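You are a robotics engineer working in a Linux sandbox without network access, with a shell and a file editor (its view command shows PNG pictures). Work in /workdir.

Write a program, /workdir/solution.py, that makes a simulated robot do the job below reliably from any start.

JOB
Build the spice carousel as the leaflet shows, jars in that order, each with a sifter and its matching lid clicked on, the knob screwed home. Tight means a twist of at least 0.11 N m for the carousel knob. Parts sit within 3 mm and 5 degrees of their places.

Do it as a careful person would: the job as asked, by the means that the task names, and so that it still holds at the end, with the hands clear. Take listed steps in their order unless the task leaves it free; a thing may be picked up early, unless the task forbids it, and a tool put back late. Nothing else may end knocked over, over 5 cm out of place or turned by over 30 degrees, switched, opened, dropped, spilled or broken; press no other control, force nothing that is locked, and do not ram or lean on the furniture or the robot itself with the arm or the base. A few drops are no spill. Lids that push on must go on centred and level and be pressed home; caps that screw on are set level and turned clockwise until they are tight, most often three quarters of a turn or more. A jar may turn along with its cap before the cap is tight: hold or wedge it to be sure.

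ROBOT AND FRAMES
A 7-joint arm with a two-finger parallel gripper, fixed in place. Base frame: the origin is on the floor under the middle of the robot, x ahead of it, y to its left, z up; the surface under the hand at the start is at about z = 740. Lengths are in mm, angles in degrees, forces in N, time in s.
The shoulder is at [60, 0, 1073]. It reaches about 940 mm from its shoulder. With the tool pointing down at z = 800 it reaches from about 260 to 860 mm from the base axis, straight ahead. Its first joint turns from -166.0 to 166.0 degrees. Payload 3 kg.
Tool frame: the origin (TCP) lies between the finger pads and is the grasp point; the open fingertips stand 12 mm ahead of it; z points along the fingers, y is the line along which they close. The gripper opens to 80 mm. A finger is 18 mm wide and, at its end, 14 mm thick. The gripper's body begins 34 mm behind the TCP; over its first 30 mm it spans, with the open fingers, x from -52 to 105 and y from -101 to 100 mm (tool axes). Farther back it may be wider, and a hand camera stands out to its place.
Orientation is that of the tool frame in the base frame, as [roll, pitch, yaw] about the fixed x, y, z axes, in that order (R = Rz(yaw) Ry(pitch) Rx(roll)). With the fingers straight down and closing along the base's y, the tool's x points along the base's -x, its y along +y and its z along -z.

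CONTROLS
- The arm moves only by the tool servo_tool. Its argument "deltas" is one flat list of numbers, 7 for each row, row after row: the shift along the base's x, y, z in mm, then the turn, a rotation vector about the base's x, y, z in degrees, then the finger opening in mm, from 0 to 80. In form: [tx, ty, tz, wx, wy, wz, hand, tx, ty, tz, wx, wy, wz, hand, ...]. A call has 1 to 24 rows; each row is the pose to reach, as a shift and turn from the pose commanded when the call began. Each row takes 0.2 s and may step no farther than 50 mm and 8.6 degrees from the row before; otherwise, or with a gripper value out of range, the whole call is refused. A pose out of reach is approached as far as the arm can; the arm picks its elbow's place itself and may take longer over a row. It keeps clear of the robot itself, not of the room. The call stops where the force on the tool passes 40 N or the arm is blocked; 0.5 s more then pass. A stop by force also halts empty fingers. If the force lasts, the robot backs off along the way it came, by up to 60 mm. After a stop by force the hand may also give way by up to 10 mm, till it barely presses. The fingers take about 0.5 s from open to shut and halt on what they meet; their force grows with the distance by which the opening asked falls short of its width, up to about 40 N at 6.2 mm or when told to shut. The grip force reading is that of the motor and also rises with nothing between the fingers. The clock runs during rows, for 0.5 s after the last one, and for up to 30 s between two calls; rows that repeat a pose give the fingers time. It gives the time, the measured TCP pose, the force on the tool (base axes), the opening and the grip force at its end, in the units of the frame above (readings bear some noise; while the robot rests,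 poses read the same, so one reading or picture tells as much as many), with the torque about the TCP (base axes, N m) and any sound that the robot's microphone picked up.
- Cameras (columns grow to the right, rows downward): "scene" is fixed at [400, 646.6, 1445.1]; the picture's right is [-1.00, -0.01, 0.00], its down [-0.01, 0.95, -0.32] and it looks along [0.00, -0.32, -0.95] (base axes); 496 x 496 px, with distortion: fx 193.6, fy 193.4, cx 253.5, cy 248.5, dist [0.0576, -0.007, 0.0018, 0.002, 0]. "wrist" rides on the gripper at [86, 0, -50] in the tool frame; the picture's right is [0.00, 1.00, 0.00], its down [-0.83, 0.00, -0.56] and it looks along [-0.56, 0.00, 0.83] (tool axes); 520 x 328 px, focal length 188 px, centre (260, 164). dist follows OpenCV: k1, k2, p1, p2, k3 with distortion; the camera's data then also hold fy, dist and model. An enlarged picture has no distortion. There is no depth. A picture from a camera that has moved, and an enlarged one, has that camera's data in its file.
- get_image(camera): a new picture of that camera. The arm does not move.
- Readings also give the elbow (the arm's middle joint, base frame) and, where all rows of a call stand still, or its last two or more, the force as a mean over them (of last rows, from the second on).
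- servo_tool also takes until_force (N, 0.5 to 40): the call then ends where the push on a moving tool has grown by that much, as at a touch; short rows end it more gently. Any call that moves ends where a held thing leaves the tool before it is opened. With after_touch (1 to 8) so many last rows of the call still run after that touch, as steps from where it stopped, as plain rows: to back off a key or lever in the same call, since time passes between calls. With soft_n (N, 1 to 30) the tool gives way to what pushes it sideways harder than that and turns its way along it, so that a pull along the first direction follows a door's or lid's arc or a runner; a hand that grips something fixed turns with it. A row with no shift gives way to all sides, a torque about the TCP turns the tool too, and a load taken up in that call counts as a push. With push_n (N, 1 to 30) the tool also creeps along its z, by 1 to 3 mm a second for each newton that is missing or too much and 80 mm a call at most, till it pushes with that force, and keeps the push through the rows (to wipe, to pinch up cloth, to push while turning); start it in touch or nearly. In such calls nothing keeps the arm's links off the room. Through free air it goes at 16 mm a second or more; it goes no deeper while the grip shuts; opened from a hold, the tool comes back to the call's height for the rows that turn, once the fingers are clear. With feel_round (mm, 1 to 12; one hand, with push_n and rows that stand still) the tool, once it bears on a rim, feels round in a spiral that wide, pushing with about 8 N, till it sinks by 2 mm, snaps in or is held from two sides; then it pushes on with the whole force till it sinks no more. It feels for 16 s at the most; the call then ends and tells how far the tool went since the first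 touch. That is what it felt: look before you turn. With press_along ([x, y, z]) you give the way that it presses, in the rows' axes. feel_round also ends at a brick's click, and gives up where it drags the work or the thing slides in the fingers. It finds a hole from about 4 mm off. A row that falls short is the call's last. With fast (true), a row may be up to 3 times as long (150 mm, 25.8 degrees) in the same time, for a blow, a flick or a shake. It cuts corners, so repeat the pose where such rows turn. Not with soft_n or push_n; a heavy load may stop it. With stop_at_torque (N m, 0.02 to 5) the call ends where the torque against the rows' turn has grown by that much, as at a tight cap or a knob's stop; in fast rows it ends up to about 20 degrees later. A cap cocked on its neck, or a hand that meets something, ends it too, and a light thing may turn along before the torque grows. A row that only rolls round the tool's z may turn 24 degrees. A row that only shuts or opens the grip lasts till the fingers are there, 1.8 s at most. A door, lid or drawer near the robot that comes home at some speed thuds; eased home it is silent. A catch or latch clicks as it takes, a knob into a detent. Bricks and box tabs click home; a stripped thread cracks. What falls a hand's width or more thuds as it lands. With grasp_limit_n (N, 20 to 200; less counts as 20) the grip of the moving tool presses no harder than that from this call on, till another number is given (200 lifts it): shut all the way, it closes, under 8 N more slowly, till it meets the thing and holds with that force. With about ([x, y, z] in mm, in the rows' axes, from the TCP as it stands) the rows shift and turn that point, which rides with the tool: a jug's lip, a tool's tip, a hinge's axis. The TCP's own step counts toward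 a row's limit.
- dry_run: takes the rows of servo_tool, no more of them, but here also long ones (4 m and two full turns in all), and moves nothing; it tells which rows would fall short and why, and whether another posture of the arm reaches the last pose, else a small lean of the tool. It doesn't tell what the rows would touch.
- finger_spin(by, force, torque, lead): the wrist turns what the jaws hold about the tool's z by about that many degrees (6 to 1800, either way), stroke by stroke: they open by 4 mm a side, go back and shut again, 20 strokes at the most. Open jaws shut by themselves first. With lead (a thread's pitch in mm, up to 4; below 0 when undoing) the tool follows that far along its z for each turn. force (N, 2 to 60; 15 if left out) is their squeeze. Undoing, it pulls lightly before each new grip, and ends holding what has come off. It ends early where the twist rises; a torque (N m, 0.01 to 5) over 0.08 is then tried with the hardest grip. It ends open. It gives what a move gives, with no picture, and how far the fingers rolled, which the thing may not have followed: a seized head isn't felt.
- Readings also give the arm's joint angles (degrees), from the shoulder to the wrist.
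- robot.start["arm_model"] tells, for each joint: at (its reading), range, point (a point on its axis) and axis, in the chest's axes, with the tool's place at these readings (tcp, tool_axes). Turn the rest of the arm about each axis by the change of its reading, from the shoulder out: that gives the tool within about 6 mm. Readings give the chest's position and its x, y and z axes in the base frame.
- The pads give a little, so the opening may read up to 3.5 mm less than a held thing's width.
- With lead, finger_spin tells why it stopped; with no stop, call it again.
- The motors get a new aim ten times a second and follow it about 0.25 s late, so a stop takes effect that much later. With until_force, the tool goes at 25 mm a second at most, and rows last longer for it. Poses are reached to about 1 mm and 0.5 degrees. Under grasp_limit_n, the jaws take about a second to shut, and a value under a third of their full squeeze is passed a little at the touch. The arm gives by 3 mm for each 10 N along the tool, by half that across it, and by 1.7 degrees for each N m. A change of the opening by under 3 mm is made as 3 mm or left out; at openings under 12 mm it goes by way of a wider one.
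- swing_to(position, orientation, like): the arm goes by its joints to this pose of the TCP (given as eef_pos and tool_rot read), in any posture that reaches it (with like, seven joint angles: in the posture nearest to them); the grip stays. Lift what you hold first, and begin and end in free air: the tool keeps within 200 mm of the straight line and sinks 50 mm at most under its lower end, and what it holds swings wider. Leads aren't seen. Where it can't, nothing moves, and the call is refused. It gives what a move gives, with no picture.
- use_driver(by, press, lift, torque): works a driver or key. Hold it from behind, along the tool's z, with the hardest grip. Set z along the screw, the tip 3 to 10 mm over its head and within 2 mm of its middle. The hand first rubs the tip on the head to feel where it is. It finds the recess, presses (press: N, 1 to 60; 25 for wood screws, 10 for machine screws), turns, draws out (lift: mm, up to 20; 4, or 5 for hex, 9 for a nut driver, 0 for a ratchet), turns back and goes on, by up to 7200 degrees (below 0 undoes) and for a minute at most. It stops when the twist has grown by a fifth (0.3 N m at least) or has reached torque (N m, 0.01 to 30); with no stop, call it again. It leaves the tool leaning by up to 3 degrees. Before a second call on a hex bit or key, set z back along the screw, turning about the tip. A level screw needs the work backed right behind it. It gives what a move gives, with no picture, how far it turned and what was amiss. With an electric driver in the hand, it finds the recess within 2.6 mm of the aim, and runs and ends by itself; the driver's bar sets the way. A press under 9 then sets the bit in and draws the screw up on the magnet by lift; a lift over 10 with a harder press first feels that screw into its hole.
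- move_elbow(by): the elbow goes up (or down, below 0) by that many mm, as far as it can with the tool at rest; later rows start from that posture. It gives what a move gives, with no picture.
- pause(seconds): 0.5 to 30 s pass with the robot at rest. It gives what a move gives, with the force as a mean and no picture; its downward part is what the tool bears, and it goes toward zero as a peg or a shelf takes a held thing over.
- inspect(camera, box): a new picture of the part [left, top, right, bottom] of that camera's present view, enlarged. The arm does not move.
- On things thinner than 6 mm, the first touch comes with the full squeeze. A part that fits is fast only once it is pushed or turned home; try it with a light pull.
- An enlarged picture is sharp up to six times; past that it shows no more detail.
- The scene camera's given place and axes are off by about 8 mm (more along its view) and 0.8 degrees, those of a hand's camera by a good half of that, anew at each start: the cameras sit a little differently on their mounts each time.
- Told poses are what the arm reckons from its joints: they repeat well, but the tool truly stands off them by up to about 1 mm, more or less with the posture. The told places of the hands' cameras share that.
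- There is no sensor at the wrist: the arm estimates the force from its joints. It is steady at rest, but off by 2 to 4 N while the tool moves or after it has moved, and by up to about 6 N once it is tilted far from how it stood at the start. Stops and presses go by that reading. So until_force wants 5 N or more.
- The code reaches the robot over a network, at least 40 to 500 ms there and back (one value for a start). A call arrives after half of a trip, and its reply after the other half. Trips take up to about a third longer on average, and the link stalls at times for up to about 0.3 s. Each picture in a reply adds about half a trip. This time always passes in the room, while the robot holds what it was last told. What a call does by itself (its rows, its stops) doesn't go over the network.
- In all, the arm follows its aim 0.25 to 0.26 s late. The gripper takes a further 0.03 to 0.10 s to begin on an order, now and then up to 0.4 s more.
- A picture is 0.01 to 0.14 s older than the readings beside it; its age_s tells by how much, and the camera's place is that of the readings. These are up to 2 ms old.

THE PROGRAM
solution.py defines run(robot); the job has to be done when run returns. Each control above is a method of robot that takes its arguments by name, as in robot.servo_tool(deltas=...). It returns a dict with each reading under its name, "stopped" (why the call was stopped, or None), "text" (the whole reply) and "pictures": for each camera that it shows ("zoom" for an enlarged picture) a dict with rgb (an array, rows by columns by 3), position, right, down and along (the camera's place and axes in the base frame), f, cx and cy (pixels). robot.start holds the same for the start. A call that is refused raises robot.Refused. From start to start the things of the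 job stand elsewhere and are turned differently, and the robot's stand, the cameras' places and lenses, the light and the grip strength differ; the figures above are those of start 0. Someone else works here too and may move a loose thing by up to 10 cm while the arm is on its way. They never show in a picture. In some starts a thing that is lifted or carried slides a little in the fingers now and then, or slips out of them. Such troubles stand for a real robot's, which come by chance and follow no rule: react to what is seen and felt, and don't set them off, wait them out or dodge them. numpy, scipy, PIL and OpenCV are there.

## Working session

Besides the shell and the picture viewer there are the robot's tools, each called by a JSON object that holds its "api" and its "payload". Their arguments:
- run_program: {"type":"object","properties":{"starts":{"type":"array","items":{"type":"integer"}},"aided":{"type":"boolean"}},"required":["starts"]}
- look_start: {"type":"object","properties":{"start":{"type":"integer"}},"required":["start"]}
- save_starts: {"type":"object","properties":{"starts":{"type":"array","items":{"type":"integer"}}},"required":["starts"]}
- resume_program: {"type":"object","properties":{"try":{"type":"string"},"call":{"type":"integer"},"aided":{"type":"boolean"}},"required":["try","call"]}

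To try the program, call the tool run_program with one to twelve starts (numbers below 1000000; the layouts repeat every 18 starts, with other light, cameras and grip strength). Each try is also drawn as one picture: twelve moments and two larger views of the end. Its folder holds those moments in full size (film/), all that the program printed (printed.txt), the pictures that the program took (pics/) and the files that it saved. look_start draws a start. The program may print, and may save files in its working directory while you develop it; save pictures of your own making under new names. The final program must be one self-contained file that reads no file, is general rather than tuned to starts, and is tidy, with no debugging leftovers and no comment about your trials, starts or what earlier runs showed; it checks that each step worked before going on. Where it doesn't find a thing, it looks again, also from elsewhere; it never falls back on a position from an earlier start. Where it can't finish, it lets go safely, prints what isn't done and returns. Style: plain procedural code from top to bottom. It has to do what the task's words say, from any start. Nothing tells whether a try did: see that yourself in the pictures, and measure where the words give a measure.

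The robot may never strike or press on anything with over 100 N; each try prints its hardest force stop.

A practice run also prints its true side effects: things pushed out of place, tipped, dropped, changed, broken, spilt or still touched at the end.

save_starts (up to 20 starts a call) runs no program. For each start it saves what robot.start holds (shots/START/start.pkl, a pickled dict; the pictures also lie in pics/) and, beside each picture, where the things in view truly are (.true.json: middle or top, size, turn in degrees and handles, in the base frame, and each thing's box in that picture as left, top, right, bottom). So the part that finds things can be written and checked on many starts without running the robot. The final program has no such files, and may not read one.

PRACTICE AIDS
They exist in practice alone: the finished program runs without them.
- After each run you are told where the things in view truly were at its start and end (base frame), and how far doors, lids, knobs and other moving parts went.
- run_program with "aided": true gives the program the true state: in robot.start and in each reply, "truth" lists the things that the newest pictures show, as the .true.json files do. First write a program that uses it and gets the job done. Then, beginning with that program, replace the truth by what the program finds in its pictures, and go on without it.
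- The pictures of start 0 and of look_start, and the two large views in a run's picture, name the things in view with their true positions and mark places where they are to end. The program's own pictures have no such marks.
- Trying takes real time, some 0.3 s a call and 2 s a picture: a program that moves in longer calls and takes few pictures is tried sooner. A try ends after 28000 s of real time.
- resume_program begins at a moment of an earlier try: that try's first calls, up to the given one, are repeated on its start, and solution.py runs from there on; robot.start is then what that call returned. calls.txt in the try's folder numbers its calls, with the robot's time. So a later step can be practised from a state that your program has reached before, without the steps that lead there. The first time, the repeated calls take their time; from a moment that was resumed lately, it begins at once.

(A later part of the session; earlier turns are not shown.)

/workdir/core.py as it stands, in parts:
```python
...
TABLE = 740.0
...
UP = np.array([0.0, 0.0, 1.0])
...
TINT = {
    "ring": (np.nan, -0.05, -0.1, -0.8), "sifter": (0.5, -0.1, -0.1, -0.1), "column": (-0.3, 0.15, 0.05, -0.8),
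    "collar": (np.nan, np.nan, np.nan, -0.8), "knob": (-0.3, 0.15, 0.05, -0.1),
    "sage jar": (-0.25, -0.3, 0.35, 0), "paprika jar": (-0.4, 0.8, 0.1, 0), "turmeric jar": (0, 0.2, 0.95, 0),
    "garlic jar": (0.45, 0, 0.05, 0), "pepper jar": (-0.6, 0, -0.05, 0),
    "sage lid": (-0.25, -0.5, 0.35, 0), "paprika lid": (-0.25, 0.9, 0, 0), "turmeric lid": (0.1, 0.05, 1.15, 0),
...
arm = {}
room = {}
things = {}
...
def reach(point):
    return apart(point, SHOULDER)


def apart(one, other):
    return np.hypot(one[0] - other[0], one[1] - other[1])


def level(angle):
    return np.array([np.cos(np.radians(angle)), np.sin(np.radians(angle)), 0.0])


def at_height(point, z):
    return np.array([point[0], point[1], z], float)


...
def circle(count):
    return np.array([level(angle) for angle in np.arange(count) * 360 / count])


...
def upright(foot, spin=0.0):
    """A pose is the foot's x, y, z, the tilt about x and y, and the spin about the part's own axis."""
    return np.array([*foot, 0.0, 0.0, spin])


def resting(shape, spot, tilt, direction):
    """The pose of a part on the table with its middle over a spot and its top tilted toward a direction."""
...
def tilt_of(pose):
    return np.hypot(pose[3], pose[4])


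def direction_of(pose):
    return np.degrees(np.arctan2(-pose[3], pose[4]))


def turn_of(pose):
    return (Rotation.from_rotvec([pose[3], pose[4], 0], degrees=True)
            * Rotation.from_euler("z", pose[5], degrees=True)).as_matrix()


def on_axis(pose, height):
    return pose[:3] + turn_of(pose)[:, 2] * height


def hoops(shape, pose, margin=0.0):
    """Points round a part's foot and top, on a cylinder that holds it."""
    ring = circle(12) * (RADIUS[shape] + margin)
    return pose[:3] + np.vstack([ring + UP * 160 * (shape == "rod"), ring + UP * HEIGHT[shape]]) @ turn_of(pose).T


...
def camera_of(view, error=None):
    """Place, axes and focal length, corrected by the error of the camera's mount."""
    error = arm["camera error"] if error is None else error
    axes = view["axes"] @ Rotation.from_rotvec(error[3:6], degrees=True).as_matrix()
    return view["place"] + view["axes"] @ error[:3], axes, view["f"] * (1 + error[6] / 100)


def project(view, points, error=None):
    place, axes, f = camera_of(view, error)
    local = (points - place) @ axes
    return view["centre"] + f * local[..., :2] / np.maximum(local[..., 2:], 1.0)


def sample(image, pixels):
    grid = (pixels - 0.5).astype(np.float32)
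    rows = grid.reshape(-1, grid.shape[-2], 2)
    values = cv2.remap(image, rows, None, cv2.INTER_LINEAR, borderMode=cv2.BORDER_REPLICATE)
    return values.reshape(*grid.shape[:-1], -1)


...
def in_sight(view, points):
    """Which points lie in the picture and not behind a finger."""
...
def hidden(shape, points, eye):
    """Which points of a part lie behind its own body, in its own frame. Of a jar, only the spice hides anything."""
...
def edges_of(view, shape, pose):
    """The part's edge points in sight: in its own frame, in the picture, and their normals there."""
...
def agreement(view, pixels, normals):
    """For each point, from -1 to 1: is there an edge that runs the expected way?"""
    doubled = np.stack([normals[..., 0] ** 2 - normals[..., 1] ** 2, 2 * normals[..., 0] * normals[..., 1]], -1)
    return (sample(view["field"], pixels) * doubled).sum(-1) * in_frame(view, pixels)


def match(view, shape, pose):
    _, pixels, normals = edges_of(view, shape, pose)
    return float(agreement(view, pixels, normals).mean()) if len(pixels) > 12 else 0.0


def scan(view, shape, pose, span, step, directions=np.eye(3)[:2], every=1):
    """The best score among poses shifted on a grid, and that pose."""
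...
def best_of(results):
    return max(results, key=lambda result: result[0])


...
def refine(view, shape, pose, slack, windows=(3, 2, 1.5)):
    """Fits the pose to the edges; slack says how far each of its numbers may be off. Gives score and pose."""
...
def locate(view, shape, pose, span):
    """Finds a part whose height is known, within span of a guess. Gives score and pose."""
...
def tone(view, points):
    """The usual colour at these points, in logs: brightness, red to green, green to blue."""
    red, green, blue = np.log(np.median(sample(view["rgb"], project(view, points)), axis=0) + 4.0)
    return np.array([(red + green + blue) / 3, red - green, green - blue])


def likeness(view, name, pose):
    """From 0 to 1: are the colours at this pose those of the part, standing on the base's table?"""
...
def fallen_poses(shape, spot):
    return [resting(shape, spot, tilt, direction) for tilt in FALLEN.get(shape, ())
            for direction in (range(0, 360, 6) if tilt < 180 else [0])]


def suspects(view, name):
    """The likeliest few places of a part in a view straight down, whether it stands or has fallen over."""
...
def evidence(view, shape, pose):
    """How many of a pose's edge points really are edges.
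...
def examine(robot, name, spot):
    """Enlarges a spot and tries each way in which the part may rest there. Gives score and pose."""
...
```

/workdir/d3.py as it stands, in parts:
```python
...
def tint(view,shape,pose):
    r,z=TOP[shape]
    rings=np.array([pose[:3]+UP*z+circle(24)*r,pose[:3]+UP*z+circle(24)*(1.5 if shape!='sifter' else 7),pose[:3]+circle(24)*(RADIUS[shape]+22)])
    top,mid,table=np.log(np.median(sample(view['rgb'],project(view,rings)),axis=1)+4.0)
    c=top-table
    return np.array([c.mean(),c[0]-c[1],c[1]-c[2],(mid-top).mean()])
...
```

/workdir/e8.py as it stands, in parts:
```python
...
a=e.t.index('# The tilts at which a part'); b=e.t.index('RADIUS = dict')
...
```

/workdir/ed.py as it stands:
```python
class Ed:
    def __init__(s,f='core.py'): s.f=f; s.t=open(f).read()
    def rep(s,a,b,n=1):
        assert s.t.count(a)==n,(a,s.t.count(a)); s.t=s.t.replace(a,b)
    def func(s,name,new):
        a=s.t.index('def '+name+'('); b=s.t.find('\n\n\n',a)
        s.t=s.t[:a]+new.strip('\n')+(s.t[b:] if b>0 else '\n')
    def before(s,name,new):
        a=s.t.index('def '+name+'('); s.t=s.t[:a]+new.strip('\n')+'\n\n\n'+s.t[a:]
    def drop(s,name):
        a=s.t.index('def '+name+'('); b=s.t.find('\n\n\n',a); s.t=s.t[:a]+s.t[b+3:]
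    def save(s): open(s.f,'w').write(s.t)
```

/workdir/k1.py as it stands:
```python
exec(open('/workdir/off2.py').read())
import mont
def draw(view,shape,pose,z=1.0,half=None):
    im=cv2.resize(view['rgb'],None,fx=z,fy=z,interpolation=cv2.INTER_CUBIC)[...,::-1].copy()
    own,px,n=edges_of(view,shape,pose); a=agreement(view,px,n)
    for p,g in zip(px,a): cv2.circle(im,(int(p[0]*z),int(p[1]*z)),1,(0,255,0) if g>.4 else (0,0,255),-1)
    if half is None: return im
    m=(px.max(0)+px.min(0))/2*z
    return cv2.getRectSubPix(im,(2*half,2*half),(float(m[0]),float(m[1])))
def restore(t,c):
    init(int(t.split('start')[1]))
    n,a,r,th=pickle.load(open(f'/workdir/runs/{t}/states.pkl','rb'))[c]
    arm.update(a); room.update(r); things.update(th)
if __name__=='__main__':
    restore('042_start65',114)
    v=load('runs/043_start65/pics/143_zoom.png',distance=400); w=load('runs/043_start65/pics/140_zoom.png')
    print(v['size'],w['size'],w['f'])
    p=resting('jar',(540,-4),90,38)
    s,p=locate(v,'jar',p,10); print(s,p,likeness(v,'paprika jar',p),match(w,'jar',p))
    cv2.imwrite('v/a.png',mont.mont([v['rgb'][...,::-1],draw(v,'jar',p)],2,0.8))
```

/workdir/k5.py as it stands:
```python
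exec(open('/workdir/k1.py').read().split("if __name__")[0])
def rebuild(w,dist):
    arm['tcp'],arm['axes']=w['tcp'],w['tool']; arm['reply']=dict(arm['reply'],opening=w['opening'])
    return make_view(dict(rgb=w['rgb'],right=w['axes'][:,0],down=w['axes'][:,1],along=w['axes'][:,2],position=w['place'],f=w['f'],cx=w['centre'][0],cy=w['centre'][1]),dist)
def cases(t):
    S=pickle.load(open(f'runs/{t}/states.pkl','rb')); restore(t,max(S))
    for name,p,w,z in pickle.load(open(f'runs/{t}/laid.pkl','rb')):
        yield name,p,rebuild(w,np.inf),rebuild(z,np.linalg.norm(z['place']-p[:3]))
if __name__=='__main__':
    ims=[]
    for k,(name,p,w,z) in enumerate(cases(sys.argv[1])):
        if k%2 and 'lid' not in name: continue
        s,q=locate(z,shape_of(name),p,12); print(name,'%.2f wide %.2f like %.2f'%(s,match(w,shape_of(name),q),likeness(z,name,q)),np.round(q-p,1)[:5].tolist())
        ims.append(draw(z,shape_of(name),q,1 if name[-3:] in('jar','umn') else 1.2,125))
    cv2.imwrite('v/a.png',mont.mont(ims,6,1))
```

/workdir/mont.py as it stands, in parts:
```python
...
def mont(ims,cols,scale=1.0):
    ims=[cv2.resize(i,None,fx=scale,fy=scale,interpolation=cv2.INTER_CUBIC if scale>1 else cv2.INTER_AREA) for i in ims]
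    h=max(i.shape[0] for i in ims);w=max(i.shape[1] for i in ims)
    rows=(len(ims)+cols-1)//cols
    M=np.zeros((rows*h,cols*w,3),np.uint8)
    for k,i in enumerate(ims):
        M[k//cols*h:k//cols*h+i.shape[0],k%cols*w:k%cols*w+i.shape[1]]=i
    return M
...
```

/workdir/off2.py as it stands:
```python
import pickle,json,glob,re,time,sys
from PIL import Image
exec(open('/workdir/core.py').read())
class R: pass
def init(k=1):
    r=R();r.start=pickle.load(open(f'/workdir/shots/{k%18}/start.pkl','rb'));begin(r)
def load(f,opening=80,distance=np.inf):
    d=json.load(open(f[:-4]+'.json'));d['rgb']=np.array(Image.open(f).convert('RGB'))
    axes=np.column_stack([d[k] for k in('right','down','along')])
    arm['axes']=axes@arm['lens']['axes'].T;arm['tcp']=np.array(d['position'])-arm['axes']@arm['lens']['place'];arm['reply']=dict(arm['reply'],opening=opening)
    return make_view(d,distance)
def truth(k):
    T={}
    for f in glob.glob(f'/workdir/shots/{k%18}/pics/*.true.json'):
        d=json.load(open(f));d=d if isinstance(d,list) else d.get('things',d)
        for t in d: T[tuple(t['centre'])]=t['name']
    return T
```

```bash
cd /workdir; grep -c . runs/051_start*/log.txt; grep -h "FAILED\|SKIP\| ! " runs/051_start*/log.txt | cut -c1-200 | head -30; echo; grep -v elbow runs/051_start63/log.txt | tail -42 | cut -c1-160; cat > m2.py <<'E'
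exec(open('/workdir/k5.py').read().split("if __name__=='__main__':\n    ims")[0])
def jars(pat='051_*'):
    for f in sorted(glob.glob(f'runs/{pat}/jars.pkl')):
        t=f.split('/')[1]; S=pickle.load(open(f'runs/{t}/states.pkl','rb'))
        for rec in pickle.load(open(f,'rb')):
            restore(t,min(S)); things.update(rec['things'])
            T=[x for x in rec['truth'] if rec['name'].split()[0] in x['name']]
            yield t,rec,T
if __name__=='__main__':
    ims=[]
    for t,rec,T in jars():
        p=rec['pose']; m=on_axis(p,39)
        if len(ims)==0: print(T)
        print(t,rec['name'],[k for k,_ in rec['views']].count('near'),m.round(0)[:2],T and np.round(np.array(T[0]['centre'])-m,0))
        w=rec['views'][1][1]; c=project(w,m)
        ims.append(cv2.resize(cv2.getRectSubPix(w['rgb'][...,::-1].copy(),(220,220),(float(c[0]),float(c[1]))),(140,140),interpolation=cv2.INTER_AREA))
    cv2.imwrite('v/a.png',mont.mont(ims,10,1))
E
OMP_NUM_THREADS=1 python m2.py
```

```text
runs/051_start63/log.txt:50
runs/051_start66/log.txt:55
runs/051_start67/log.txt:53
runs/051_start68/log.txt:56
runs/051_start69/log.txt:54
runs/051_start70/log.txt:52
runs/051_start71/log.txt:59
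runs/051_start72/log.txt:40
runs/051_start73/log.txt:43
runs/051_start76/log.txt:60
 121.8 c55      ! [551.3, -172.6, 762.9] F [0.3, 1.4, 0.4] open 43.1 ['stopped in row 12: the force on the tool changed by as much as was asked; the commanded pose now lies on the r']
 255.9 c167  FAILED garlic jar no grip on the garlic jar
  57.6 c40   SKIP sage jar
 111.3 c67   SKIP turmeric jar
 183.6 c101  SKIP turmeric jar
 209.0 c113     ! [650.8, -189.4, 761.9] F [1.8, -0.5, -0.4] open 43.5 ['stopped in row 12: the force on the tool changed by as much as was asked; the commanded pose now lies on the r']
 228.6 c128  SKIP pepper jar
 103.7 c55      ! [755.4, 546.9, 788.5] F [1.2, 0.7, -0.8] open 58.0 ['stopped in row 16: the force on the tool changed by as much as was asked; the commanded pose now lies on the r']
 114.0 c62      ! [756.0, 547.2, 788.7] F [0.9, 1.0, -0.6] open 58.0 ['stopped in row 16: the force on the tool changed by as much as was asked; the commanded pose now lies on the r']
 124.2 c69      ! [757.1, 548.2, 789.1] F [0.6, 1.7, -0.4] open 58.0 ['stopped in row 16: the force on the tool changed by as much as was asked; the commanded pose now lies on the r']
 146.7 c84   FAILED sage jar no grip on the sage jar

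  29.5 c26   found {'base': [622.0, 21.0], 'deck': [680.0, 310.0]}
  40.2 c29      see deck 22 score 0.83 d [-5.26, 2.01, -0.12] 
  44.0 c31      see deck 22 score 0.83 d [-4.08, 6.62, -0.17] 
  49.6 c33      see deck 22 score 0.73 d [-2.91, -0.54, 0.1] 
  54.2 c35      see deck 22 score 0.75 d [0.42, 3.87, -0.18] 
  57.8 c38      see deck 22 score 0.76 d [2.37, 4.66, -0.09] 
  57.8 c38   calib [-2.09, 2.22, 5.84, -0.12, 0.36, -0.32, 0.14]
  62.2 c40      see base 115 score 0.89 d [0.53, 2.5, 0.0] 
  66.0 c42   leaflet [882.0, 50.0, 740.0] [0.5, -0.02, 0.87]
  83.4 c44   suspects sage jar -21 [[905.0, -318.0], [881.0, -309.0]]
  83.4 c45      examine sage jar score 0.28 [905.0, -318.0, 740.0, 0.0, 0.0] tilt 0
  83.4 c46      examine sage jar score 0.11 [897.0, -315.0, 740.0, 0.0, 0.0] tilt 0
 102.5 c48   suspects sage jar -33 []
 117.6 c50   suspects sage jar -9 [[905.0, -318.0]]
 117.6 c51      examine sage jar score 0.33 [905.0, -318.0, 740.0, 0.0, 0.0] tilt 0
 135.5 c54   suspects sage jar -45 []
 152.7 c56   suspects sage jar 3 []
 171.5 c59   suspects sage jar -57 []
 191.2 c61   suspects sage jar 15 []
 213.7 c65   suspects sage jar -69 []
 236.1 c68   suspects sage jar 27 []
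 258.5 c72   suspects sage jar -81 []
 282.8 c76   suspects sage jar 39 [[460.0, 101.0]]
 282.8 c77      examine sage jar score 0.02 [461.0, 108.0, 740.0, 0.0, 0.0] tilt 0
 309.4 c81   suspects sage jar -93 []
 334.8 c85   suspects sage jar 51 []
 359.7 c89   suspects sage jar -105 []
 386.0 c94   suspects sage jar 63 [[392.0, 675.0]]
 386.0 c95      examine sage jar score 0.06 [333.0, 659.0, 762.0, -0.0, 91.0] tilt 91
 406.1 c98   suspects sage jar 75 [[355.0, 678.0]]
 406.1 c99      examine sage jar score 0.05 [396.0, 662.0, 762.0, -0.0, -90.0] tilt 90
 426.7 c102  suspects sage jar 87 []
 444.6 c104  suspects sage jar 99 []
 444.6 c104  TROUBLE <run_path>.Trouble: not found: sage jar ['run', 'survey', 'find', 'hunt'] [-84.7, 614.0, 1048.7] 79.9
 462.1 c106  END 0 {'base': [622.6, 23.6]}
[{'name': 'sage spice jar', 'centre': [558.0, -168.0, 762.0], 'size': [44.0, 44.0, 78.0], 'yaw': -4.0, 'tilt': 90, 'foot_top_z': [735.0, 789.0]}]
051_start66 sage jar 1 [ 552. -167.] [ 6. -1.  0.]
051_start66 paprika jar 1 [ 431. -476.] [-3. -2.  0.]
051_start66 turmeric jar 1 [539.  71.] [ 0. -0.  0.]
051_start66 garlic jar 1 [540. -31.] [ 1. -0.  0.]
051_start66 pepper jar 1 [ 531. -446.] [-2. -2.  0.]
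051_start67 sage jar 1 [ 809. -399.] [-2. -0.  0.]
051_start67 paprika jar 1 [ 699. -426.] [ 1. -3.  0.]
051_start67 turmeric jar 1 [ 747. -279.] [3. 0. 0.]
051_start67 garlic jar 1 [757.  40.] [ 0. -0.  0.]
051_start67 pepper jar 1 [ 601. -128.] [-3. -2.  0.]
051_start68 sage jar 1 [ 517. -252.] [0. 0. 0.]
051_start68 paprika jar 1 [ 543. -510.] [ 2. -2.  0.]
051_start68 turmeric jar 1 [679. 329.] [ 1. -0.  0.]
051_start68 garlic jar 1 [ 677. -367.] [3. 0. 0.]
051_start68 pepper jar 1 [ 694. -564.] [ 0. -0.  0.]
051_start69 sage jar 1 [733. 129.] [-2.  2.  0.]
051_start69 paprika jar 1 [ 714. -305.] [ 0. -2.  0.]
051_start69 turmeric jar 1 [613. 190.] [-1.  4.  0.]
051_start69 garlic jar 1 [ 666. -597.] [-1.  4.  0.]
051_start69 pepper jar 1 [ 780. -182.] [-3.  2.  0.]
051_start70 sage jar 1 [675. 173.] [-1. -0.  0.]
051_start70 paprika jar 1 [ 625. -185.] [ 1. -0.  0.]
051_start70 turmeric jar 1 [ 752. -104.] [-4.  1.  0.]
051_start70 garlic jar 1 [ 805. -271.] [-2.  1.  0.]
051_start70 pepper jar 1 [ 517. -334.] [-2. -2.  0.]
051_start71 sage jar 1 [ 387. -344.] [-13.  -4.   0.]
051_start71 paprika jar 1 [585. 369.] [2. 2. 0.]
051_start71 turmeric jar 1 [788. 142.] [2. 0. 0.]
051_start71 pepper jar 1 [ 719. -339.] [ 0. -1.  0.]
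051_start72 paprika jar 1 [613. 112.] [-2.  3.  0.]
051_start72 garlic jar 1 [702. -56.] [-3. -3.  0.]
051_start72 pepper jar 1 [718. 361.] [ 1. -0.  0.]
051_start73 sage jar 1 [ 516. -156.] [ 2. -3.  0.]
051_start73 paprika jar 1 [ 441. -289.] [ 1. -1.  0.]
051_start73 garlic jar 1 [ 656. -188.] [-1. -4.  0.]
051_start76 paprika jar 1 [517. 258.] [ 1. -1.  0.]
051_start76 turmeric jar 1 [442. 379.] [1. 2. 0.]
051_start76 garlic jar 1 [863. 354.] [-1.  1.  0.]
051_start76 pepper jar 1 [680. 409.] [-0.  1.  0.]
```

View /workdir/v/a.png

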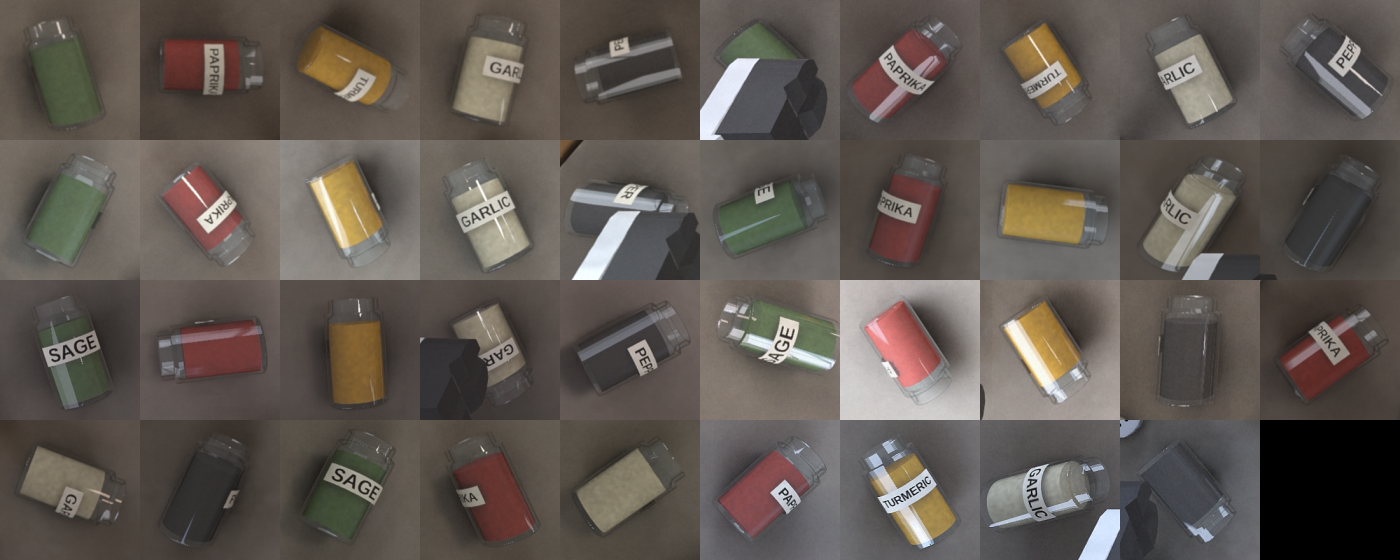

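```bash
cd /workdir && cat > m3.py <<'E'
exec(open('/workdir/m2.py').read().split("if __name__=='__main__':\n    ims")[0])
D=[]
for t,rec,T in jars():
    p=rec['pose']; p=resting('jar',T[0]['centre'],90,direction_of(p))
    views=[]
    for k,w in rec['views']:
        v=rebuild(w,np.inf if k=='wide' else np.linalg.norm(w['place']-on_axis(p,39)))
        q=refine(v,'jar',scan(v,'jar',p,2,.5)[1],[2,2,0,3,3,0])[1]
        views.append((k,w,q))
    D.append(dict(t=t,name=rec['name'],things=dict(things),room=dict(room),err=arm['camera error'].copy(),lens=arm['lens'],views=views))
# the real falls
def real(t,c,name,files,mid,d):
    restore(t,c); p=resting('jar',mid,90,d); views=[]
    for k,f in files:
        v=load(f,distance=np.inf if k=='wide' else 400); q=refine(v,'jar',scan(v,'jar',p,2,.5)[1],[2,2,0,3,3,0])[1]
        views.append((k,{a:b for a,b in v.items() if a not in('smooth','field')},q))
    things[name]=p
    D.append(dict(t=t,name=name,things=dict(things),room=dict(room),err=arm['camera error'].copy(),lens=arm['lens'],views=views))
real('050_start66',84,'sage jar',[('wide','runs/050_start66/pics/122_zoom.png'),('zoom','runs/050_start66/pics/123_zoom.png')],(613,-286),-49)
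real('042_start65',114,'paprika jar',[('wide','runs/043_start65/pics/140_zoom.png'),('zoom','runs/043_start65/pics/143_zoom.png')],(540,-4),38)
pickle.dump(D,open('bench.pkl','wb'))
E
OMP_NUM_THREADS=1 python m3.py; cat > m4.py <<'E'
exec(open('/workdir/m2.py').read().split("if __name__=='__main__':\n    ims")[0])
init(1)
BENCH=pickle.load(open('bench.pkl','rb'))
def bench(*kinds,part=slice(None)):
    for i,d in list(enumerate(BENCH))[part]:
        things.clear(); things.update(d['things']); room.update(d['room']); arm['camera error']=d['err']; arm['lens']=d['lens']
        for k,w,q in d['views']:
            if k in kinds: yield i,d['name'],k,rebuild(w,np.inf if k=='wide' else np.linalg.norm(w['place']-on_axis(q,39))),q
if __name__=='__main__':
    from collections import defaultdict
    for kind in ('wide','zoom','near','close'):
        A=defaultdict(list); sc=[]
        for i,name,k,v,q in bench(kind):
            own,px,n=edges_of(v,'jar',q)
            if len(own)<60: continue
            a=agreement(v,px,n); sc.append(a.mean())
            eye=(camera_of(v)[0]-q[:3])@turn_of(q)
            r=np.hypot(own[:,0],own[:,1]).round(1); z=own[:,2].round(1)
            front=(own[:,:2]@eye[:2])/np.linalg.norm(eye[:2])/r
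            for rr,zz,f,aa in zip(r,z,front,a):
                key=(rr,zz,'front' if f>.6 else 'back' if f<-.6 else 'side') if zz in(0,4,60,67,78.2) else (rr,-1,'sil')
                A[key].append(aa)
        print(kind,len(sc),np.percentile(sc,[0,5,25,50,75]).round(2))
        print('  ','; '.join(f'{k[0]},{k[1]},{k[2]} n{len(a)/len(sc):.0f} {np.mean(a):.2f}' for k,a in sorted(A.items())))
E
OMP_NUM_THREADS=1 python m4.py
```

```text
wide 79 [0.04 0.2  0.33 0.43 0.49]
   18.3,78.2,back n10 0.18; 18.3,78.2,front n10 0.28; 18.3,78.2,side n14 0.08; 19.2,-1,sil n29 0.66; 19.2,4.0,back n9 0.70; 19.2,4.0,front n20 0.55; 19.2,4.0,side n22 0.38; 19.2,60.0,back n11 0.62; 19.2,60.0,front n17 0.54; 19.2,60.0,side n21 0.26; 22.0,-1,sil n29 0.50; 22.0,0.0,back n4 0.47; 22.0,0.0,front n11 0.46; 22.0,0.0,side n10 0.31; 22.0,67.0,back n6 -0.06; 22.0,67.0,front n8 -0.18; 22.0,67.0,side n9 0.23
zoom 80 [0.16 0.32 0.5  0.54 0.6 ]
   18.3,78.2,back n11 0.37; 18.3,78.2,front n11 0.48; 18.3,78.2,side n16 0.27; 19.2,-1,sil n31 0.75; 19.2,4.0,back n10 0.72; 19.2,4.0,front n20 0.67; 19.2,4.0,side n22 0.56; 19.2,60.0,back n11 0.68; 19.2,60.0,front n19 0.68; 19.2,60.0,side n22 0.48; 22.0,-1,sil n31 0.58; 22.0,0.0,back n4 0.52; 22.0,0.0,front n11 0.60; 22.0,0.0,side n10 0.31; 22.0,67.0,back n6 0.04; 22.0,67.0,front n9 0.11; 22.0,67.0,side n10 0.32
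near 39 [0.39 0.42 0.47 0.52 0.56]
   18.3,78.2,back n11 0.45; 18.3,78.2,front n12 0.54; 18.3,78.2,side n16 0.34; 19.2,-1,sil n32 0.69; 19.2,4.0,front n26 0.52; 19.2,4.0,side n16 0.62; 19.2,60.0,back n17 0.90; 19.2,60.0,front n17 0.55; 19.2,60.0,side n26 0.60; 22.0,-1,sil n32 0.56; 22.0,0.0,front n16 0.51; 22.0,0.0,side n7 0.41; 22.0,67.0,back n11 -0.10; 22.0,67.0,front n5 0.08; 22.0,67.0,side n13 0.27
close 39 [0.39 0.43 0.52 0.59 0.61]
   18.3,78.2,back n12 0.48; 18.3,78.2,front n12 0.62; 18.3,78.2,side n16 0.37; 19.2,-1,sil n25 0.68; 19.2,4.0,front n26 0.51; 19.2,4.0,side n11 0.59; 19.2,60.0,back n17 0.93; 19.2,60.0,front n17 0.68; 19.2,60.0,side n28 0.66; 22.0,-1,sil n28 0.59; 22.0,0.0,front n16 0.48; 22.0,0.0,side n4 0.29; 22.0,67.0,back n10 0.20; 22.0,67.0,front n5 0.23; 22.0,67.0,side n16 0.42
```

```bash
cd /workdir && cat > m5.py <<'E'
exec(open('/workdir/m4.py').read().split("if __name__=='__main__':\n    from")[0])
if len(sys.argv)>3: exec(open(sys.argv[3]).read())
mode,half=sys.argv[1],int(sys.argv[2])
rng=np.random.default_rng(half); res=[]; t0=time.time()
for i,name,k,v,q in bench(mode,part=slice(half,None,2)):
    m=on_axis(q,39); vis=in_sight(v,hoops('jar',q)).mean()
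    if mode=='zoom':
        look=lambda *a:v
        s,p=examine(None,name,m+level(rng.uniform(0,360))*8)
        ok=apart(on_axis(p,39),m)<4 and turn_of(p)[:,2]@turn_of(q)[:,2]>.98
        res.append((ok,s,vis))
        if not ok or s<.42: print(i,name,'ok' if ok else 'WRONG','%.2f vis %.1f like %.2f'%(s,vis,likeness(v,name,q)),'off %.0f cos %.2f'%(apart(on_axis(p,39),m),turn_of(p)[:,2]@turn_of(q)[:,2]),flush=True)
    else:
        spots=suspects(v,name); d=[round(apart(s,m)) for s in spots]
        res.append((bool(d) and d[0]<13,len(d),vis))
        if not res[-1][0]: print(i,name,'vis %.1f r %.0f'%(vis,reach(m)),d,flush=True)
r=np.array(res,float); print(mode,'ok',r[:,0].sum(),'of',len(r),np.percentile(r[:,1],[0,10,50]).round(2),'%.1fs each'%((time.time()-t0)/len(r)))
E
export OMP_NUM_THREADS=1; (python m5.py zoom 0 > o1.txt & python m5.py zoom 1 > o2.txt; wait); cat o1.txt o2.txt
```

```text
0 sage jar ok 0.39 vis 1.0 like 0.95 off 0 cos 1.00
2 turmeric jar ok 0.38 vis 1.0 like 0.74 off 0 cos 1.00
4 pepper jar ok 0.16 vis 1.0 like 0.97 off 0 cos 1.00
4 pepper jar WRONG 0.27 vis 1.0 like 0.96 off 5 cos 1.00
6 paprika jar ok 0.26 vis 1.0 like 0.68 off 0 cos 1.00
6 paprika jar ok 0.27 vis 1.0 like 0.59 off 0 cos 1.00
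10 sage jar ok 0.40 vis 1.0 like 0.85 off 0 cos 1.00
14 pepper jar ok 0.38 vis 0.3 like 0.96 off 1 cos 0.99
14 pepper jar ok 0.25 vis 1.0 like 0.94 off 2 cos 1.00
16 paprika jar ok 0.35 vis 1.0 like 0.75 off 1 cos 1.00
16 paprika jar ok 0.35 vis 1.0 like 0.54 off 0 cos 1.00
32 sage jar ok 0.40 vis 1.0 like 0.94 off 0 cos 1.00
36 turmeric jar ok 0.09 vis 1.0 like 0.17 off 0 cos 1.00
40 paprika jar WRONG 0.23 vis 1.0 like 0.69 off 6 cos 0.99
zoom ok 39.0 of 41 [0.09 0.26 0.46] 1.6s each
1 paprika jar ok 0.41 vis 1.0 like 0.82 off 0 cos 1.00
1 paprika jar ok 0.34 vis 1.0 like 0.78 off 1 cos 1.00
5 sage jar WRONG 0.12 vis 0.4 like 0.25 off 6 cos 0.98
5 sage jar ok 0.38 vis 1.0 like 0.92 off 0 cos 1.00
7 turmeric jar ok 0.36 vis 1.0 like 0.68 off 0 cos 1.00
9 pepper jar ok 0.31 vis 1.0 like 1.00 off 1 cos 1.00
11 paprika jar ok 0.37 vis 1.0 like 0.70 off 0 cos 1.00
11 paprika jar ok 0.38 vis 1.0 like 0.70 off 0 cos 1.00
25 sage jar ok 0.27 vis 1.0 like 0.88 off 0 cos 1.00
25 sage jar ok 0.29 vis 1.0 like 0.91 off 0 cos 1.00
35 paprika jar ok 0.27 vis 1.0 like 0.55 off 0 cos 1.00
39 sage jar WRONG 0.07 vis 1.0 like 0.97 off 21 cos 0.00
zoom ok 37.0 of 39 [0.07 0.29 0.5 ] 1.7s each
```

```bash
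cd /workdir && cat > m6.py <<'E'
exec(open('/workdir/m4.py').read().split("if __name__=='__main__':\n    from")[0])
from collections import defaultdict
A=defaultdict(list)
for i,name,k,v,q in bench('zoom'):
    if in_sight(v,hoops('jar',q)).mean()<.9: continue
    table=tone(v,at_height(on_axis(q,39),TABLE)+60*circle(24))
    side=level(direction_of(q)+90)
    pts=np.array([on_axis(q,z)+s*side for z in np.linspace(8,56,9) for s in np.linspace(-15,15,7)])
    A[name].append(np.r_[tone(v,pts)-table,(table-room['table tone'])])
for n,a in A.items():
    a=np.array(a); print(n,TINT[n][:3],'med',np.median(a,0).round(2)[:3],'min',a.min(0).round(2),'max',a.max(0).round(2))
E
OMP_NUM_THREADS=1 python m6.py
```

```text
sage jar (-0.25, -0.3, 0.35) med [-0.12 -0.22  0.2 ] min [-0.19 -0.25  0.15 -0.22 -0.01 -0.02] max [-0.04 -0.18  0.22  0.05  0.04  0.02]
paprika jar (-0.4, 0.8, 0.1) med [-0.13  0.5  -0.02] min [-0.3   0.41 -0.07 -0.24 -0.05 -0.06] max [-0.01  0.58  0.01  0.5   0.05  0.03]
turmeric jar (0, 0.2, 0.95) med [0.1  0.15 0.56] min [-0.02  0.06  0.16 -0.15 -0.02 -0.03] max [0.44 0.19 0.64 0.09 0.04 0.03]
garlic jar (0.45, 0, 0.05) med [ 0.44 -0.03  0.05] min [ 0.38 -0.08  0.03 -0.27 -0.01 -0.  ] max [ 0.5  -0.02  0.07  0.01  0.05  0.04]
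pepper jar (-0.6, 0, -0.05) med [-0.28 -0.05 -0.08] min [-0.38 -0.08 -0.12 -0.32  0.   -0.  ] max [-0.03 -0.02 -0.05  0.12  0.04  0.03]
```

```bash
cd /workdir && cp core.py core_v3.py && python - <<'E'
from ed import Ed
e=Ed()
e.rep('''                count = int(np.clip(np.hypot(dr, dz) * slant / 2, 1, 16))
''','''                count = int(np.clip(np.hypot(dr, dz) * slant / 2, 1, 32 if fallen else 16))
''')
e.rep('''    shown = ~hidden(shape, np.vstack(points), eye)
    return np.vstack(points)[shown], np.vstack(tangents)[shown]
''','''    points, tangents = np.vstack(points), np.vstack(tangents)
    end_on = np.abs(((eye - points) * tangents).sum(1)) > 0.8 * np.linalg.norm(eye - points, axis=1)
    shown = ~hidden(shape, points, eye) & ~(end_on & fallen)
    return points[shown], tangents[shown]
''')
e.rep('''        tint[[0, 3]] = np.nan
''','''        tint *= (np.nan, 1, 1, np.nan) if shape != "jar" else (0.62, 0.62, 0.62, np.nan)
''')
e.save()
E
export OMP_NUM_THREADS=1; (python m5.py zoom 0 > o1.txt & python m5.py zoom 1 > o2.txt; wait); cat o1.txt o2.txt; python m4.py | head -4
```

```text
2 turmeric jar WRONG 0.38 vis 1.0 like 0.99 off 14 cos -1.00
4 pepper jar ok 0.34 vis 1.0 like 0.90 off 3 cos 1.00
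4 pepper jar WRONG 0.38 vis 1.0 like 0.94 off 5 cos 1.00
6 paprika jar ok 0.34 vis 1.0 like 0.86 off 0 cos 1.00
14 pepper jar WRONG 0.21 vis 0.3 like 0.92 off 6 cos 0.98
14 pepper jar WRONG 0.27 vis 1.0 like 0.91 off 5 cos 1.00
36 turmeric jar ok 0.19 vis 1.0 like 0.32 off 0 cos 1.00
40 paprika jar WRONG 0.31 vis 1.0 like 0.94 off 12 cos 1.00
zoom ok 36.0 of 41 [0.19 0.34 0.56] 1.5s each
5 sage jar ok 0.27 vis 0.4 like 0.47 off 1 cos 1.00
9 pepper jar ok 0.37 vis 1.0 like 0.98 off 1 cos 1.00
25 sage jar ok 0.33 vis 1.0 like 0.99 off 0 cos 1.00
25 sage jar ok 0.39 vis 1.0 like 1.00 off 0 cos 1.00
35 paprika jar ok 0.39 vis 1.0 like 0.79 off 0 cos 1.00
39 sage jar ok 0.00 vis 1.0 like 1.00 off 0 cos 1.00
zoom ok 39.0 of 39 [0.   0.38 0.58] 1.5s each
wide 79 [0.21 0.29 0.41 0.51 0.58]
   18.3,78.2,back n10 0.18; 18.3,78.2,front n10 0.29; 18.3,78.2,side n1 -0.11; 19.2,-1,sil n49 0.66; 19.2,4.0,back n9 0.70; 19.2,4.0,front n20 0.55; 19.2,4.0,side n1 0.68; 19.2,60.0,back n11 0.62; 19.2,60.0,front n16 0.54; 19.2,60.0,side n1 0.43; 22.0,-1,sil n58 0.50; 22.0,0.0,back n4 0.47; 22.0,0.0,front n11 0.46; 22.0,0.0,side n1 0.28; 22.0,67.0,back n6 -0.06; 22.0,67.0,front n8 -0.19; 22.0,67.0,side n1 0.13
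zoom 80 [0.22 0.36 0.52 0.6  0.68]
   18.3,78.2,back n11 0.37; 18.3,78.2,front n11 0.48; 18.3,78.2,side n1 -0.10; 19.2,-1,sil n52 0.74; 19.2,4.0,back n10 0.72; 19.2,4.0,front n19 0.67; 19.2,4.0,side n1 0.76; 19.2,60.0,back n11 0.68; 19.2,60.0,front n19 0.68; 19.2,60.0,side n1 0.67; 22.0,-1,sil n62 0.58; 22.0,0.0,back n4 0.52; 22.0,0.0,front n11 0.60; 22.0,0.0,side n1 0.35; 22.0,67.0,back n6 0.04; 22.0,67.0,front n9 0.12; 22.0,67.0,side n1 0.12
```

```bash
cd /workdir && cat > m7.py <<'E'
exec(open('/workdir/m4.py').read().split("if __name__=='__main__':\n    from")[0])
ims=[];want=eval(sys.argv[1]);seen={}
for i,name,k,v,q in bench('zoom'):
    seen[i]=seen.get(i,-1)+1
    if (i,seen[i]) not in want: continue
    look=lambda *a:v
    s,p=examine(None,name,on_axis(q,39)+3)
    print(i,name,'found %.2f ev %.0f'%(s,evidence(v,'jar',p)),'true %.2f ev %.0f'%(match(v,'jar',q),evidence(v,'jar',q)),(on_axis(p,39)-on_axis(q,39)).round(0))
    ims.append((draw(v,'jar',p,1.4,135),draw(v,'jar',q,1.4,135)))
cv2.imwrite('v/a.png',mont.mont([a for a,b in ims]+[b for a,b in ims],len(ims),1))
E
OMP_NUM_THREADS=1 python m7.py "[(2,0),(4,0),(4,1),(14,1),(40,0)]"
```

```text
2 turmeric jar found 0.39 ev 68 true 0.53 ev 66 [12. -6. -1.]
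4 pepper jar found 0.33 ev 60 true 0.22 ev 44 [-2. -2.  0.]
4 pepper jar found 0.38 ev 57 true 0.34 ev 38 [ 3.  4. -0.]
14 pepper jar found 0.28 ev 45 true 0.35 ev 48 [-3.  5. -1.]
40 paprika jar found 0.31 ev 48 true 0.31 ev 40 [ 8.  9. -1.]
```

View /workdir/v/a.png

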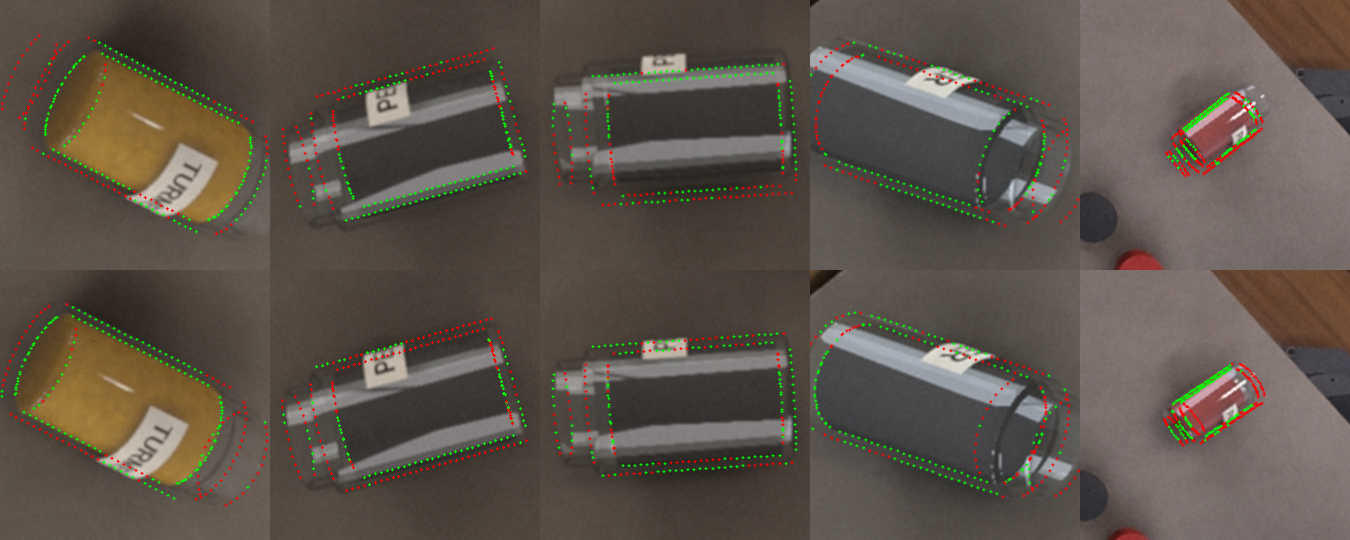

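```bash
cd /workdir && cat > m8.py <<'E'
exec(open('/workdir/m4.py').read().split("if __name__=='__main__':\n    from")[0])
mode,half=sys.argv[1],int(sys.argv[2])
rng=np.random.default_rng(half); out=[]
for i,name,k,v,q in bench(mode,part=slice(half,40,2)):
    m=on_axis(q,39); vis=in_sight(v,hoops('jar',q)).mean()
    if vis<.8: continue
    spot=m+level(rng.uniform(0,360))*8; shape='jar'; pose=upright(at_height(spot,TABLE))
    rough=[scan(v,shape,g,14,.7,every=2) for g in fallen_poses(shape,spot)]
    rough=[f for f in rough if tilt_of(f[1])>150]+sorted(rough,key=lambda f:-f[0])[:12]
    fits=[locate(v,shape,pose,14)]+[locate(v,shape,g,3) for _,g in rough]
    fits+=[locate(v,shape,resting(shape,on_axis(p,39)-14*turn_of(p)[:,2],90,direction_of(p)+180),3) for s,p in [best_of(fits)] if 0<tilt_of(p)<150]
    rows=[]
    for s,p in fits:
        own,px,n=edges_of(v,shape,p); a=agreement(v,px,n)
        good=apart(on_axis(p,39),m)<6.5 and turn_of(p)[:,2]@turn_of(q)[:,2]>.98
        rows.append((good,s,evidence(v,shape,p),(a-.15).sum(),np.clip(a,0,1).mean(),likeness(v,name,p),tilt_of(p)))
    out.append((i,name,np.array(rows)))
pickle.dump(out,open(f'o{mode}{half}.pkl','wb'))
E
export OMP_NUM_THREADS=1; for m in zoom near; do python m8.py $m 0 & python m8.py $m 1; wait; done
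cat > m9.py <<'E'
import pickle,numpy as np
for m in('zoom','near'):
    O=pickle.load(open(f'o{m}0.pkl','rb'))+pickle.load(open(f'o{m}1.pkl','rb'))
    for nm,f in dict(match=lambda r:r[:,1],ev=lambda r:r[:,2],sum=lambda r:r[:,3],clip=lambda r:r[:,4],both=lambda r:r[:,2]+r[:,3]).items():
        rat=[]
        for i,name,r in O:
            k=f(r); g=r[:,0]>0
            rat.append((k[~g].max()/k[g].max() if g.any() else 9,i))
        rat.sort(reverse=True); print(m,nm,len(O),[(round(float(a),2),i) for a,i in rat[:6]])
    print('true score',sorted(round(float((r[r[:,0]>0,1]*r[r[:,0]>0,5]).max()),2) for i,n,r in O if r[:,0].any())[:12])
E
python m9.py; cat f2.py | head -30
```

```text
zoom match 76 [(1.07, 14), (1.04, 2), (1.04, 24), (0.98, 32), (0.97, 8), (0.96, 6)]
zoom ev 76 [(1.03, 2), (1.01, 14), (0.97, 32), (0.96, 10), (0.93, 24), (0.92, 1)]
zoom sum 76 [(1.26, 14), (1.06, 24), (1.06, 2), (0.98, 32), (0.96, 8), (0.95, 1)]
zoom clip 76 [(1.04, 2), (1.01, 24), (0.99, 14), (0.98, 6), (0.97, 8), (0.97, 32)]
zoom both 76 [(1.15, 14), (1.05, 2), (1.0, 24), (0.98, 32), (0.94, 1), (0.93, 8)]
true score [0.25, 0.33, 0.34, 0.35, 0.36, 0.38, 0.38, 0.39, 0.43, 0.44, 0.44, 0.48]
near match 39 [(1.14, 37), (1.13, 36), (1.08, 28), (1.05, 24), (1.05, 22), (1.04, 13)]
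near ev 39 [(1.21, 8), (1.03, 11), (1.02, 36), (1.02, 13), (0.99, 24), (0.98, 28)]
near sum 39 [(1.02, 36), (1.0, 28), (1.0, 37), (0.96, 24), (0.93, 22), (0.91, 38)]
near clip 39 [(1.12, 37), (1.1, 36), (1.07, 28), (1.05, 13), (1.05, 24), (1.04, 11)]
near both 39 [(1.04, 36), (1.0, 8), (0.99, 28), (0.97, 24), (0.96, 13), (0.96, 11)]
true score [0.06, 0.11, 0.16, 0.16, 0.2, 0.34, 0.36, 0.37, 0.38, 0.41, 0.41, 0.43]
exec(open('/workdir/off2.py').read())
init(1)
print([(l,round(least_height(l),1)) for l in (-55,-45,-40,-35,-25,-15,35,45,55,60,65,70,75,80)])
for name,tilt in (('sage jar',90),('sage lid',90),('sage lid',180),('sage sifter',180),('knob',57),('column',90)):
    print(name,tilt)
    for r in (380,450,520,600,680,750,800,850):
        line=''
        for d in (range(0,360,20) if tilt<180 else [0]):
            things.clear(); things[name]=resting(shape_of(name),polar(0,r,TABLE),tilt,d)
            p=plan_grip(name,posts_of(name))
            line+='%5s'%(str(p['lean'])+' c'[not p['turn']] if p else '. ')
        print('  ',r,line)
```

```bash
cd /workdir && cat > m10.py <<'E'
exec(open('/workdir/m4.py').read().split("if __name__=='__main__':\n    from")[0])
def neck(v,p,zs):
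    ring=circle(24)*17
    pts=p[:3]+np.vstack([ring+UP*z for z in zs])@turn_of(p).T
    px=project(v,pts); ok=in_sight(v,pts)
    f=np.linalg.norm(sample(v['field'],px),axis=1)[ok].mean()
    return f
for mode in('zoom',):
  R=[]
  for i,name,k,v,q in bench(mode,part=slice(0,40)):
    if in_sight(v,hoops('jar',q)).mean()<.8: continue
    fl=resting('jar',on_axis(q,25),90,direction_of(q)+180)
    R.append((i,*[neck(v,p,zs) for zs in((68,71,74,77),(72,75,78)) for p in(q,fl)]))
  R=np.array(R)
  for a in(1,3):
    d=R[:,a]-R[:,a+1]; o=np.argsort(d)[:7]; print(mode,'median %.2f %.2f'%(np.median(R[:,a]),np.median(R[:,a+1])),[(int(R[j,0]),round(float(R[j,a]),2),round(float(R[j,a+1]),2)) for j in o])
E
OMP_NUM_THREADS=1 python m10.py; sed -i 's/^for name,tilt in .*/for name,tilt in (("sage jar",90),("sage lid",90)):/; s/for r in (380.*/for r in (330,380,750,780,810,840,870):/' f2.py;  OMP_NUM_THREADS=1 python f2.py
```

```text
zoom median 0.56 0.23 [(2, 0.38, 0.24), (3, 0.41, 0.23), (24, 0.66, 0.48), (32, 0.42, 0.24), (34, 0.41, 0.21), (37, 0.49, 0.29), (33, 0.44, 0.22)]
zoom median 0.55 0.17 [(2, 0.39, 0.2), (3, 0.41, 0.21), (24, 0.63, 0.41), (37, 0.47, 0.25), (31, 0.49, 0.27), (6, 0.49, 0.27), (32, 0.46, 0.22)]
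[(-55, 53.8), (-45, 34.0), (-40, 24.0), (-35, 15.0), (-25, 14.7), (-15, 13.9), (35, 15.0), (45, 14.8), (55, 14.3), (60, 18.6), (65, 24.8), (70, 30.9), (75, 36.7), (80, 42.4)]
sage jar 90
   330   55   55   55   55   55   55   25c  25c  25c  25c  25c  25c -25   55   55   55   55   55 
   380   55   55   55   55   55   55   55  -15  -15  -15  -15  -15   55   55   55   55   55   55 
   750   25c -25c -25c  25c  35   55   55   55   55  -35  -35  -35   55   55  -35  -15   25c  25c
   780   25c -25c -25c  25c  25c  55   55   55   55  -35  -35  -35   55   55   25c  25c  25c  25c
   810   25c -25c -25c  25c   .    .   55   55   55  -35  -35  -35   55    .    .   25c  25c  25c
   840   25c -25c -25c  45c   .    .   55   55   55   55  -35  -35   55    .    .   45c  25c  25c
   870   45c   .    .    .    .    .    .   55   55   55  -35  -35    .    .    .    .   45c  45c
sage lid 90
   330   55   55   55   55   55   55   25c  25c  25c  25c  25c  25c  25c  55   55   55   55   55 
   380   55   55   55   55   55   55   55   25c  25c  25c  25c  25c  55   55   55   55   55   55 
   750   25c -25c -25c  25c  25c  55   55   55   55  -35  -35  -35   55   55  -35   25c  25c  25c
   780   25c -25c -25c  25c  25c  55   55   55   55  -35  -35  -35   55   55   25c  25c  25c  25c
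   810   25c -25c -25c  25c   .    .   55   55   55   55  -35  -35   55    .    .   25c  25c  25c
   840   25c -25c -25c  45c   .    .   55   55   55   55  -35  -35   55    .    .   45c  25c  25c
   870   45c   .    .    .    .    .    .   55   55   55  -35    .    .    .    .    .   45c  45c
```

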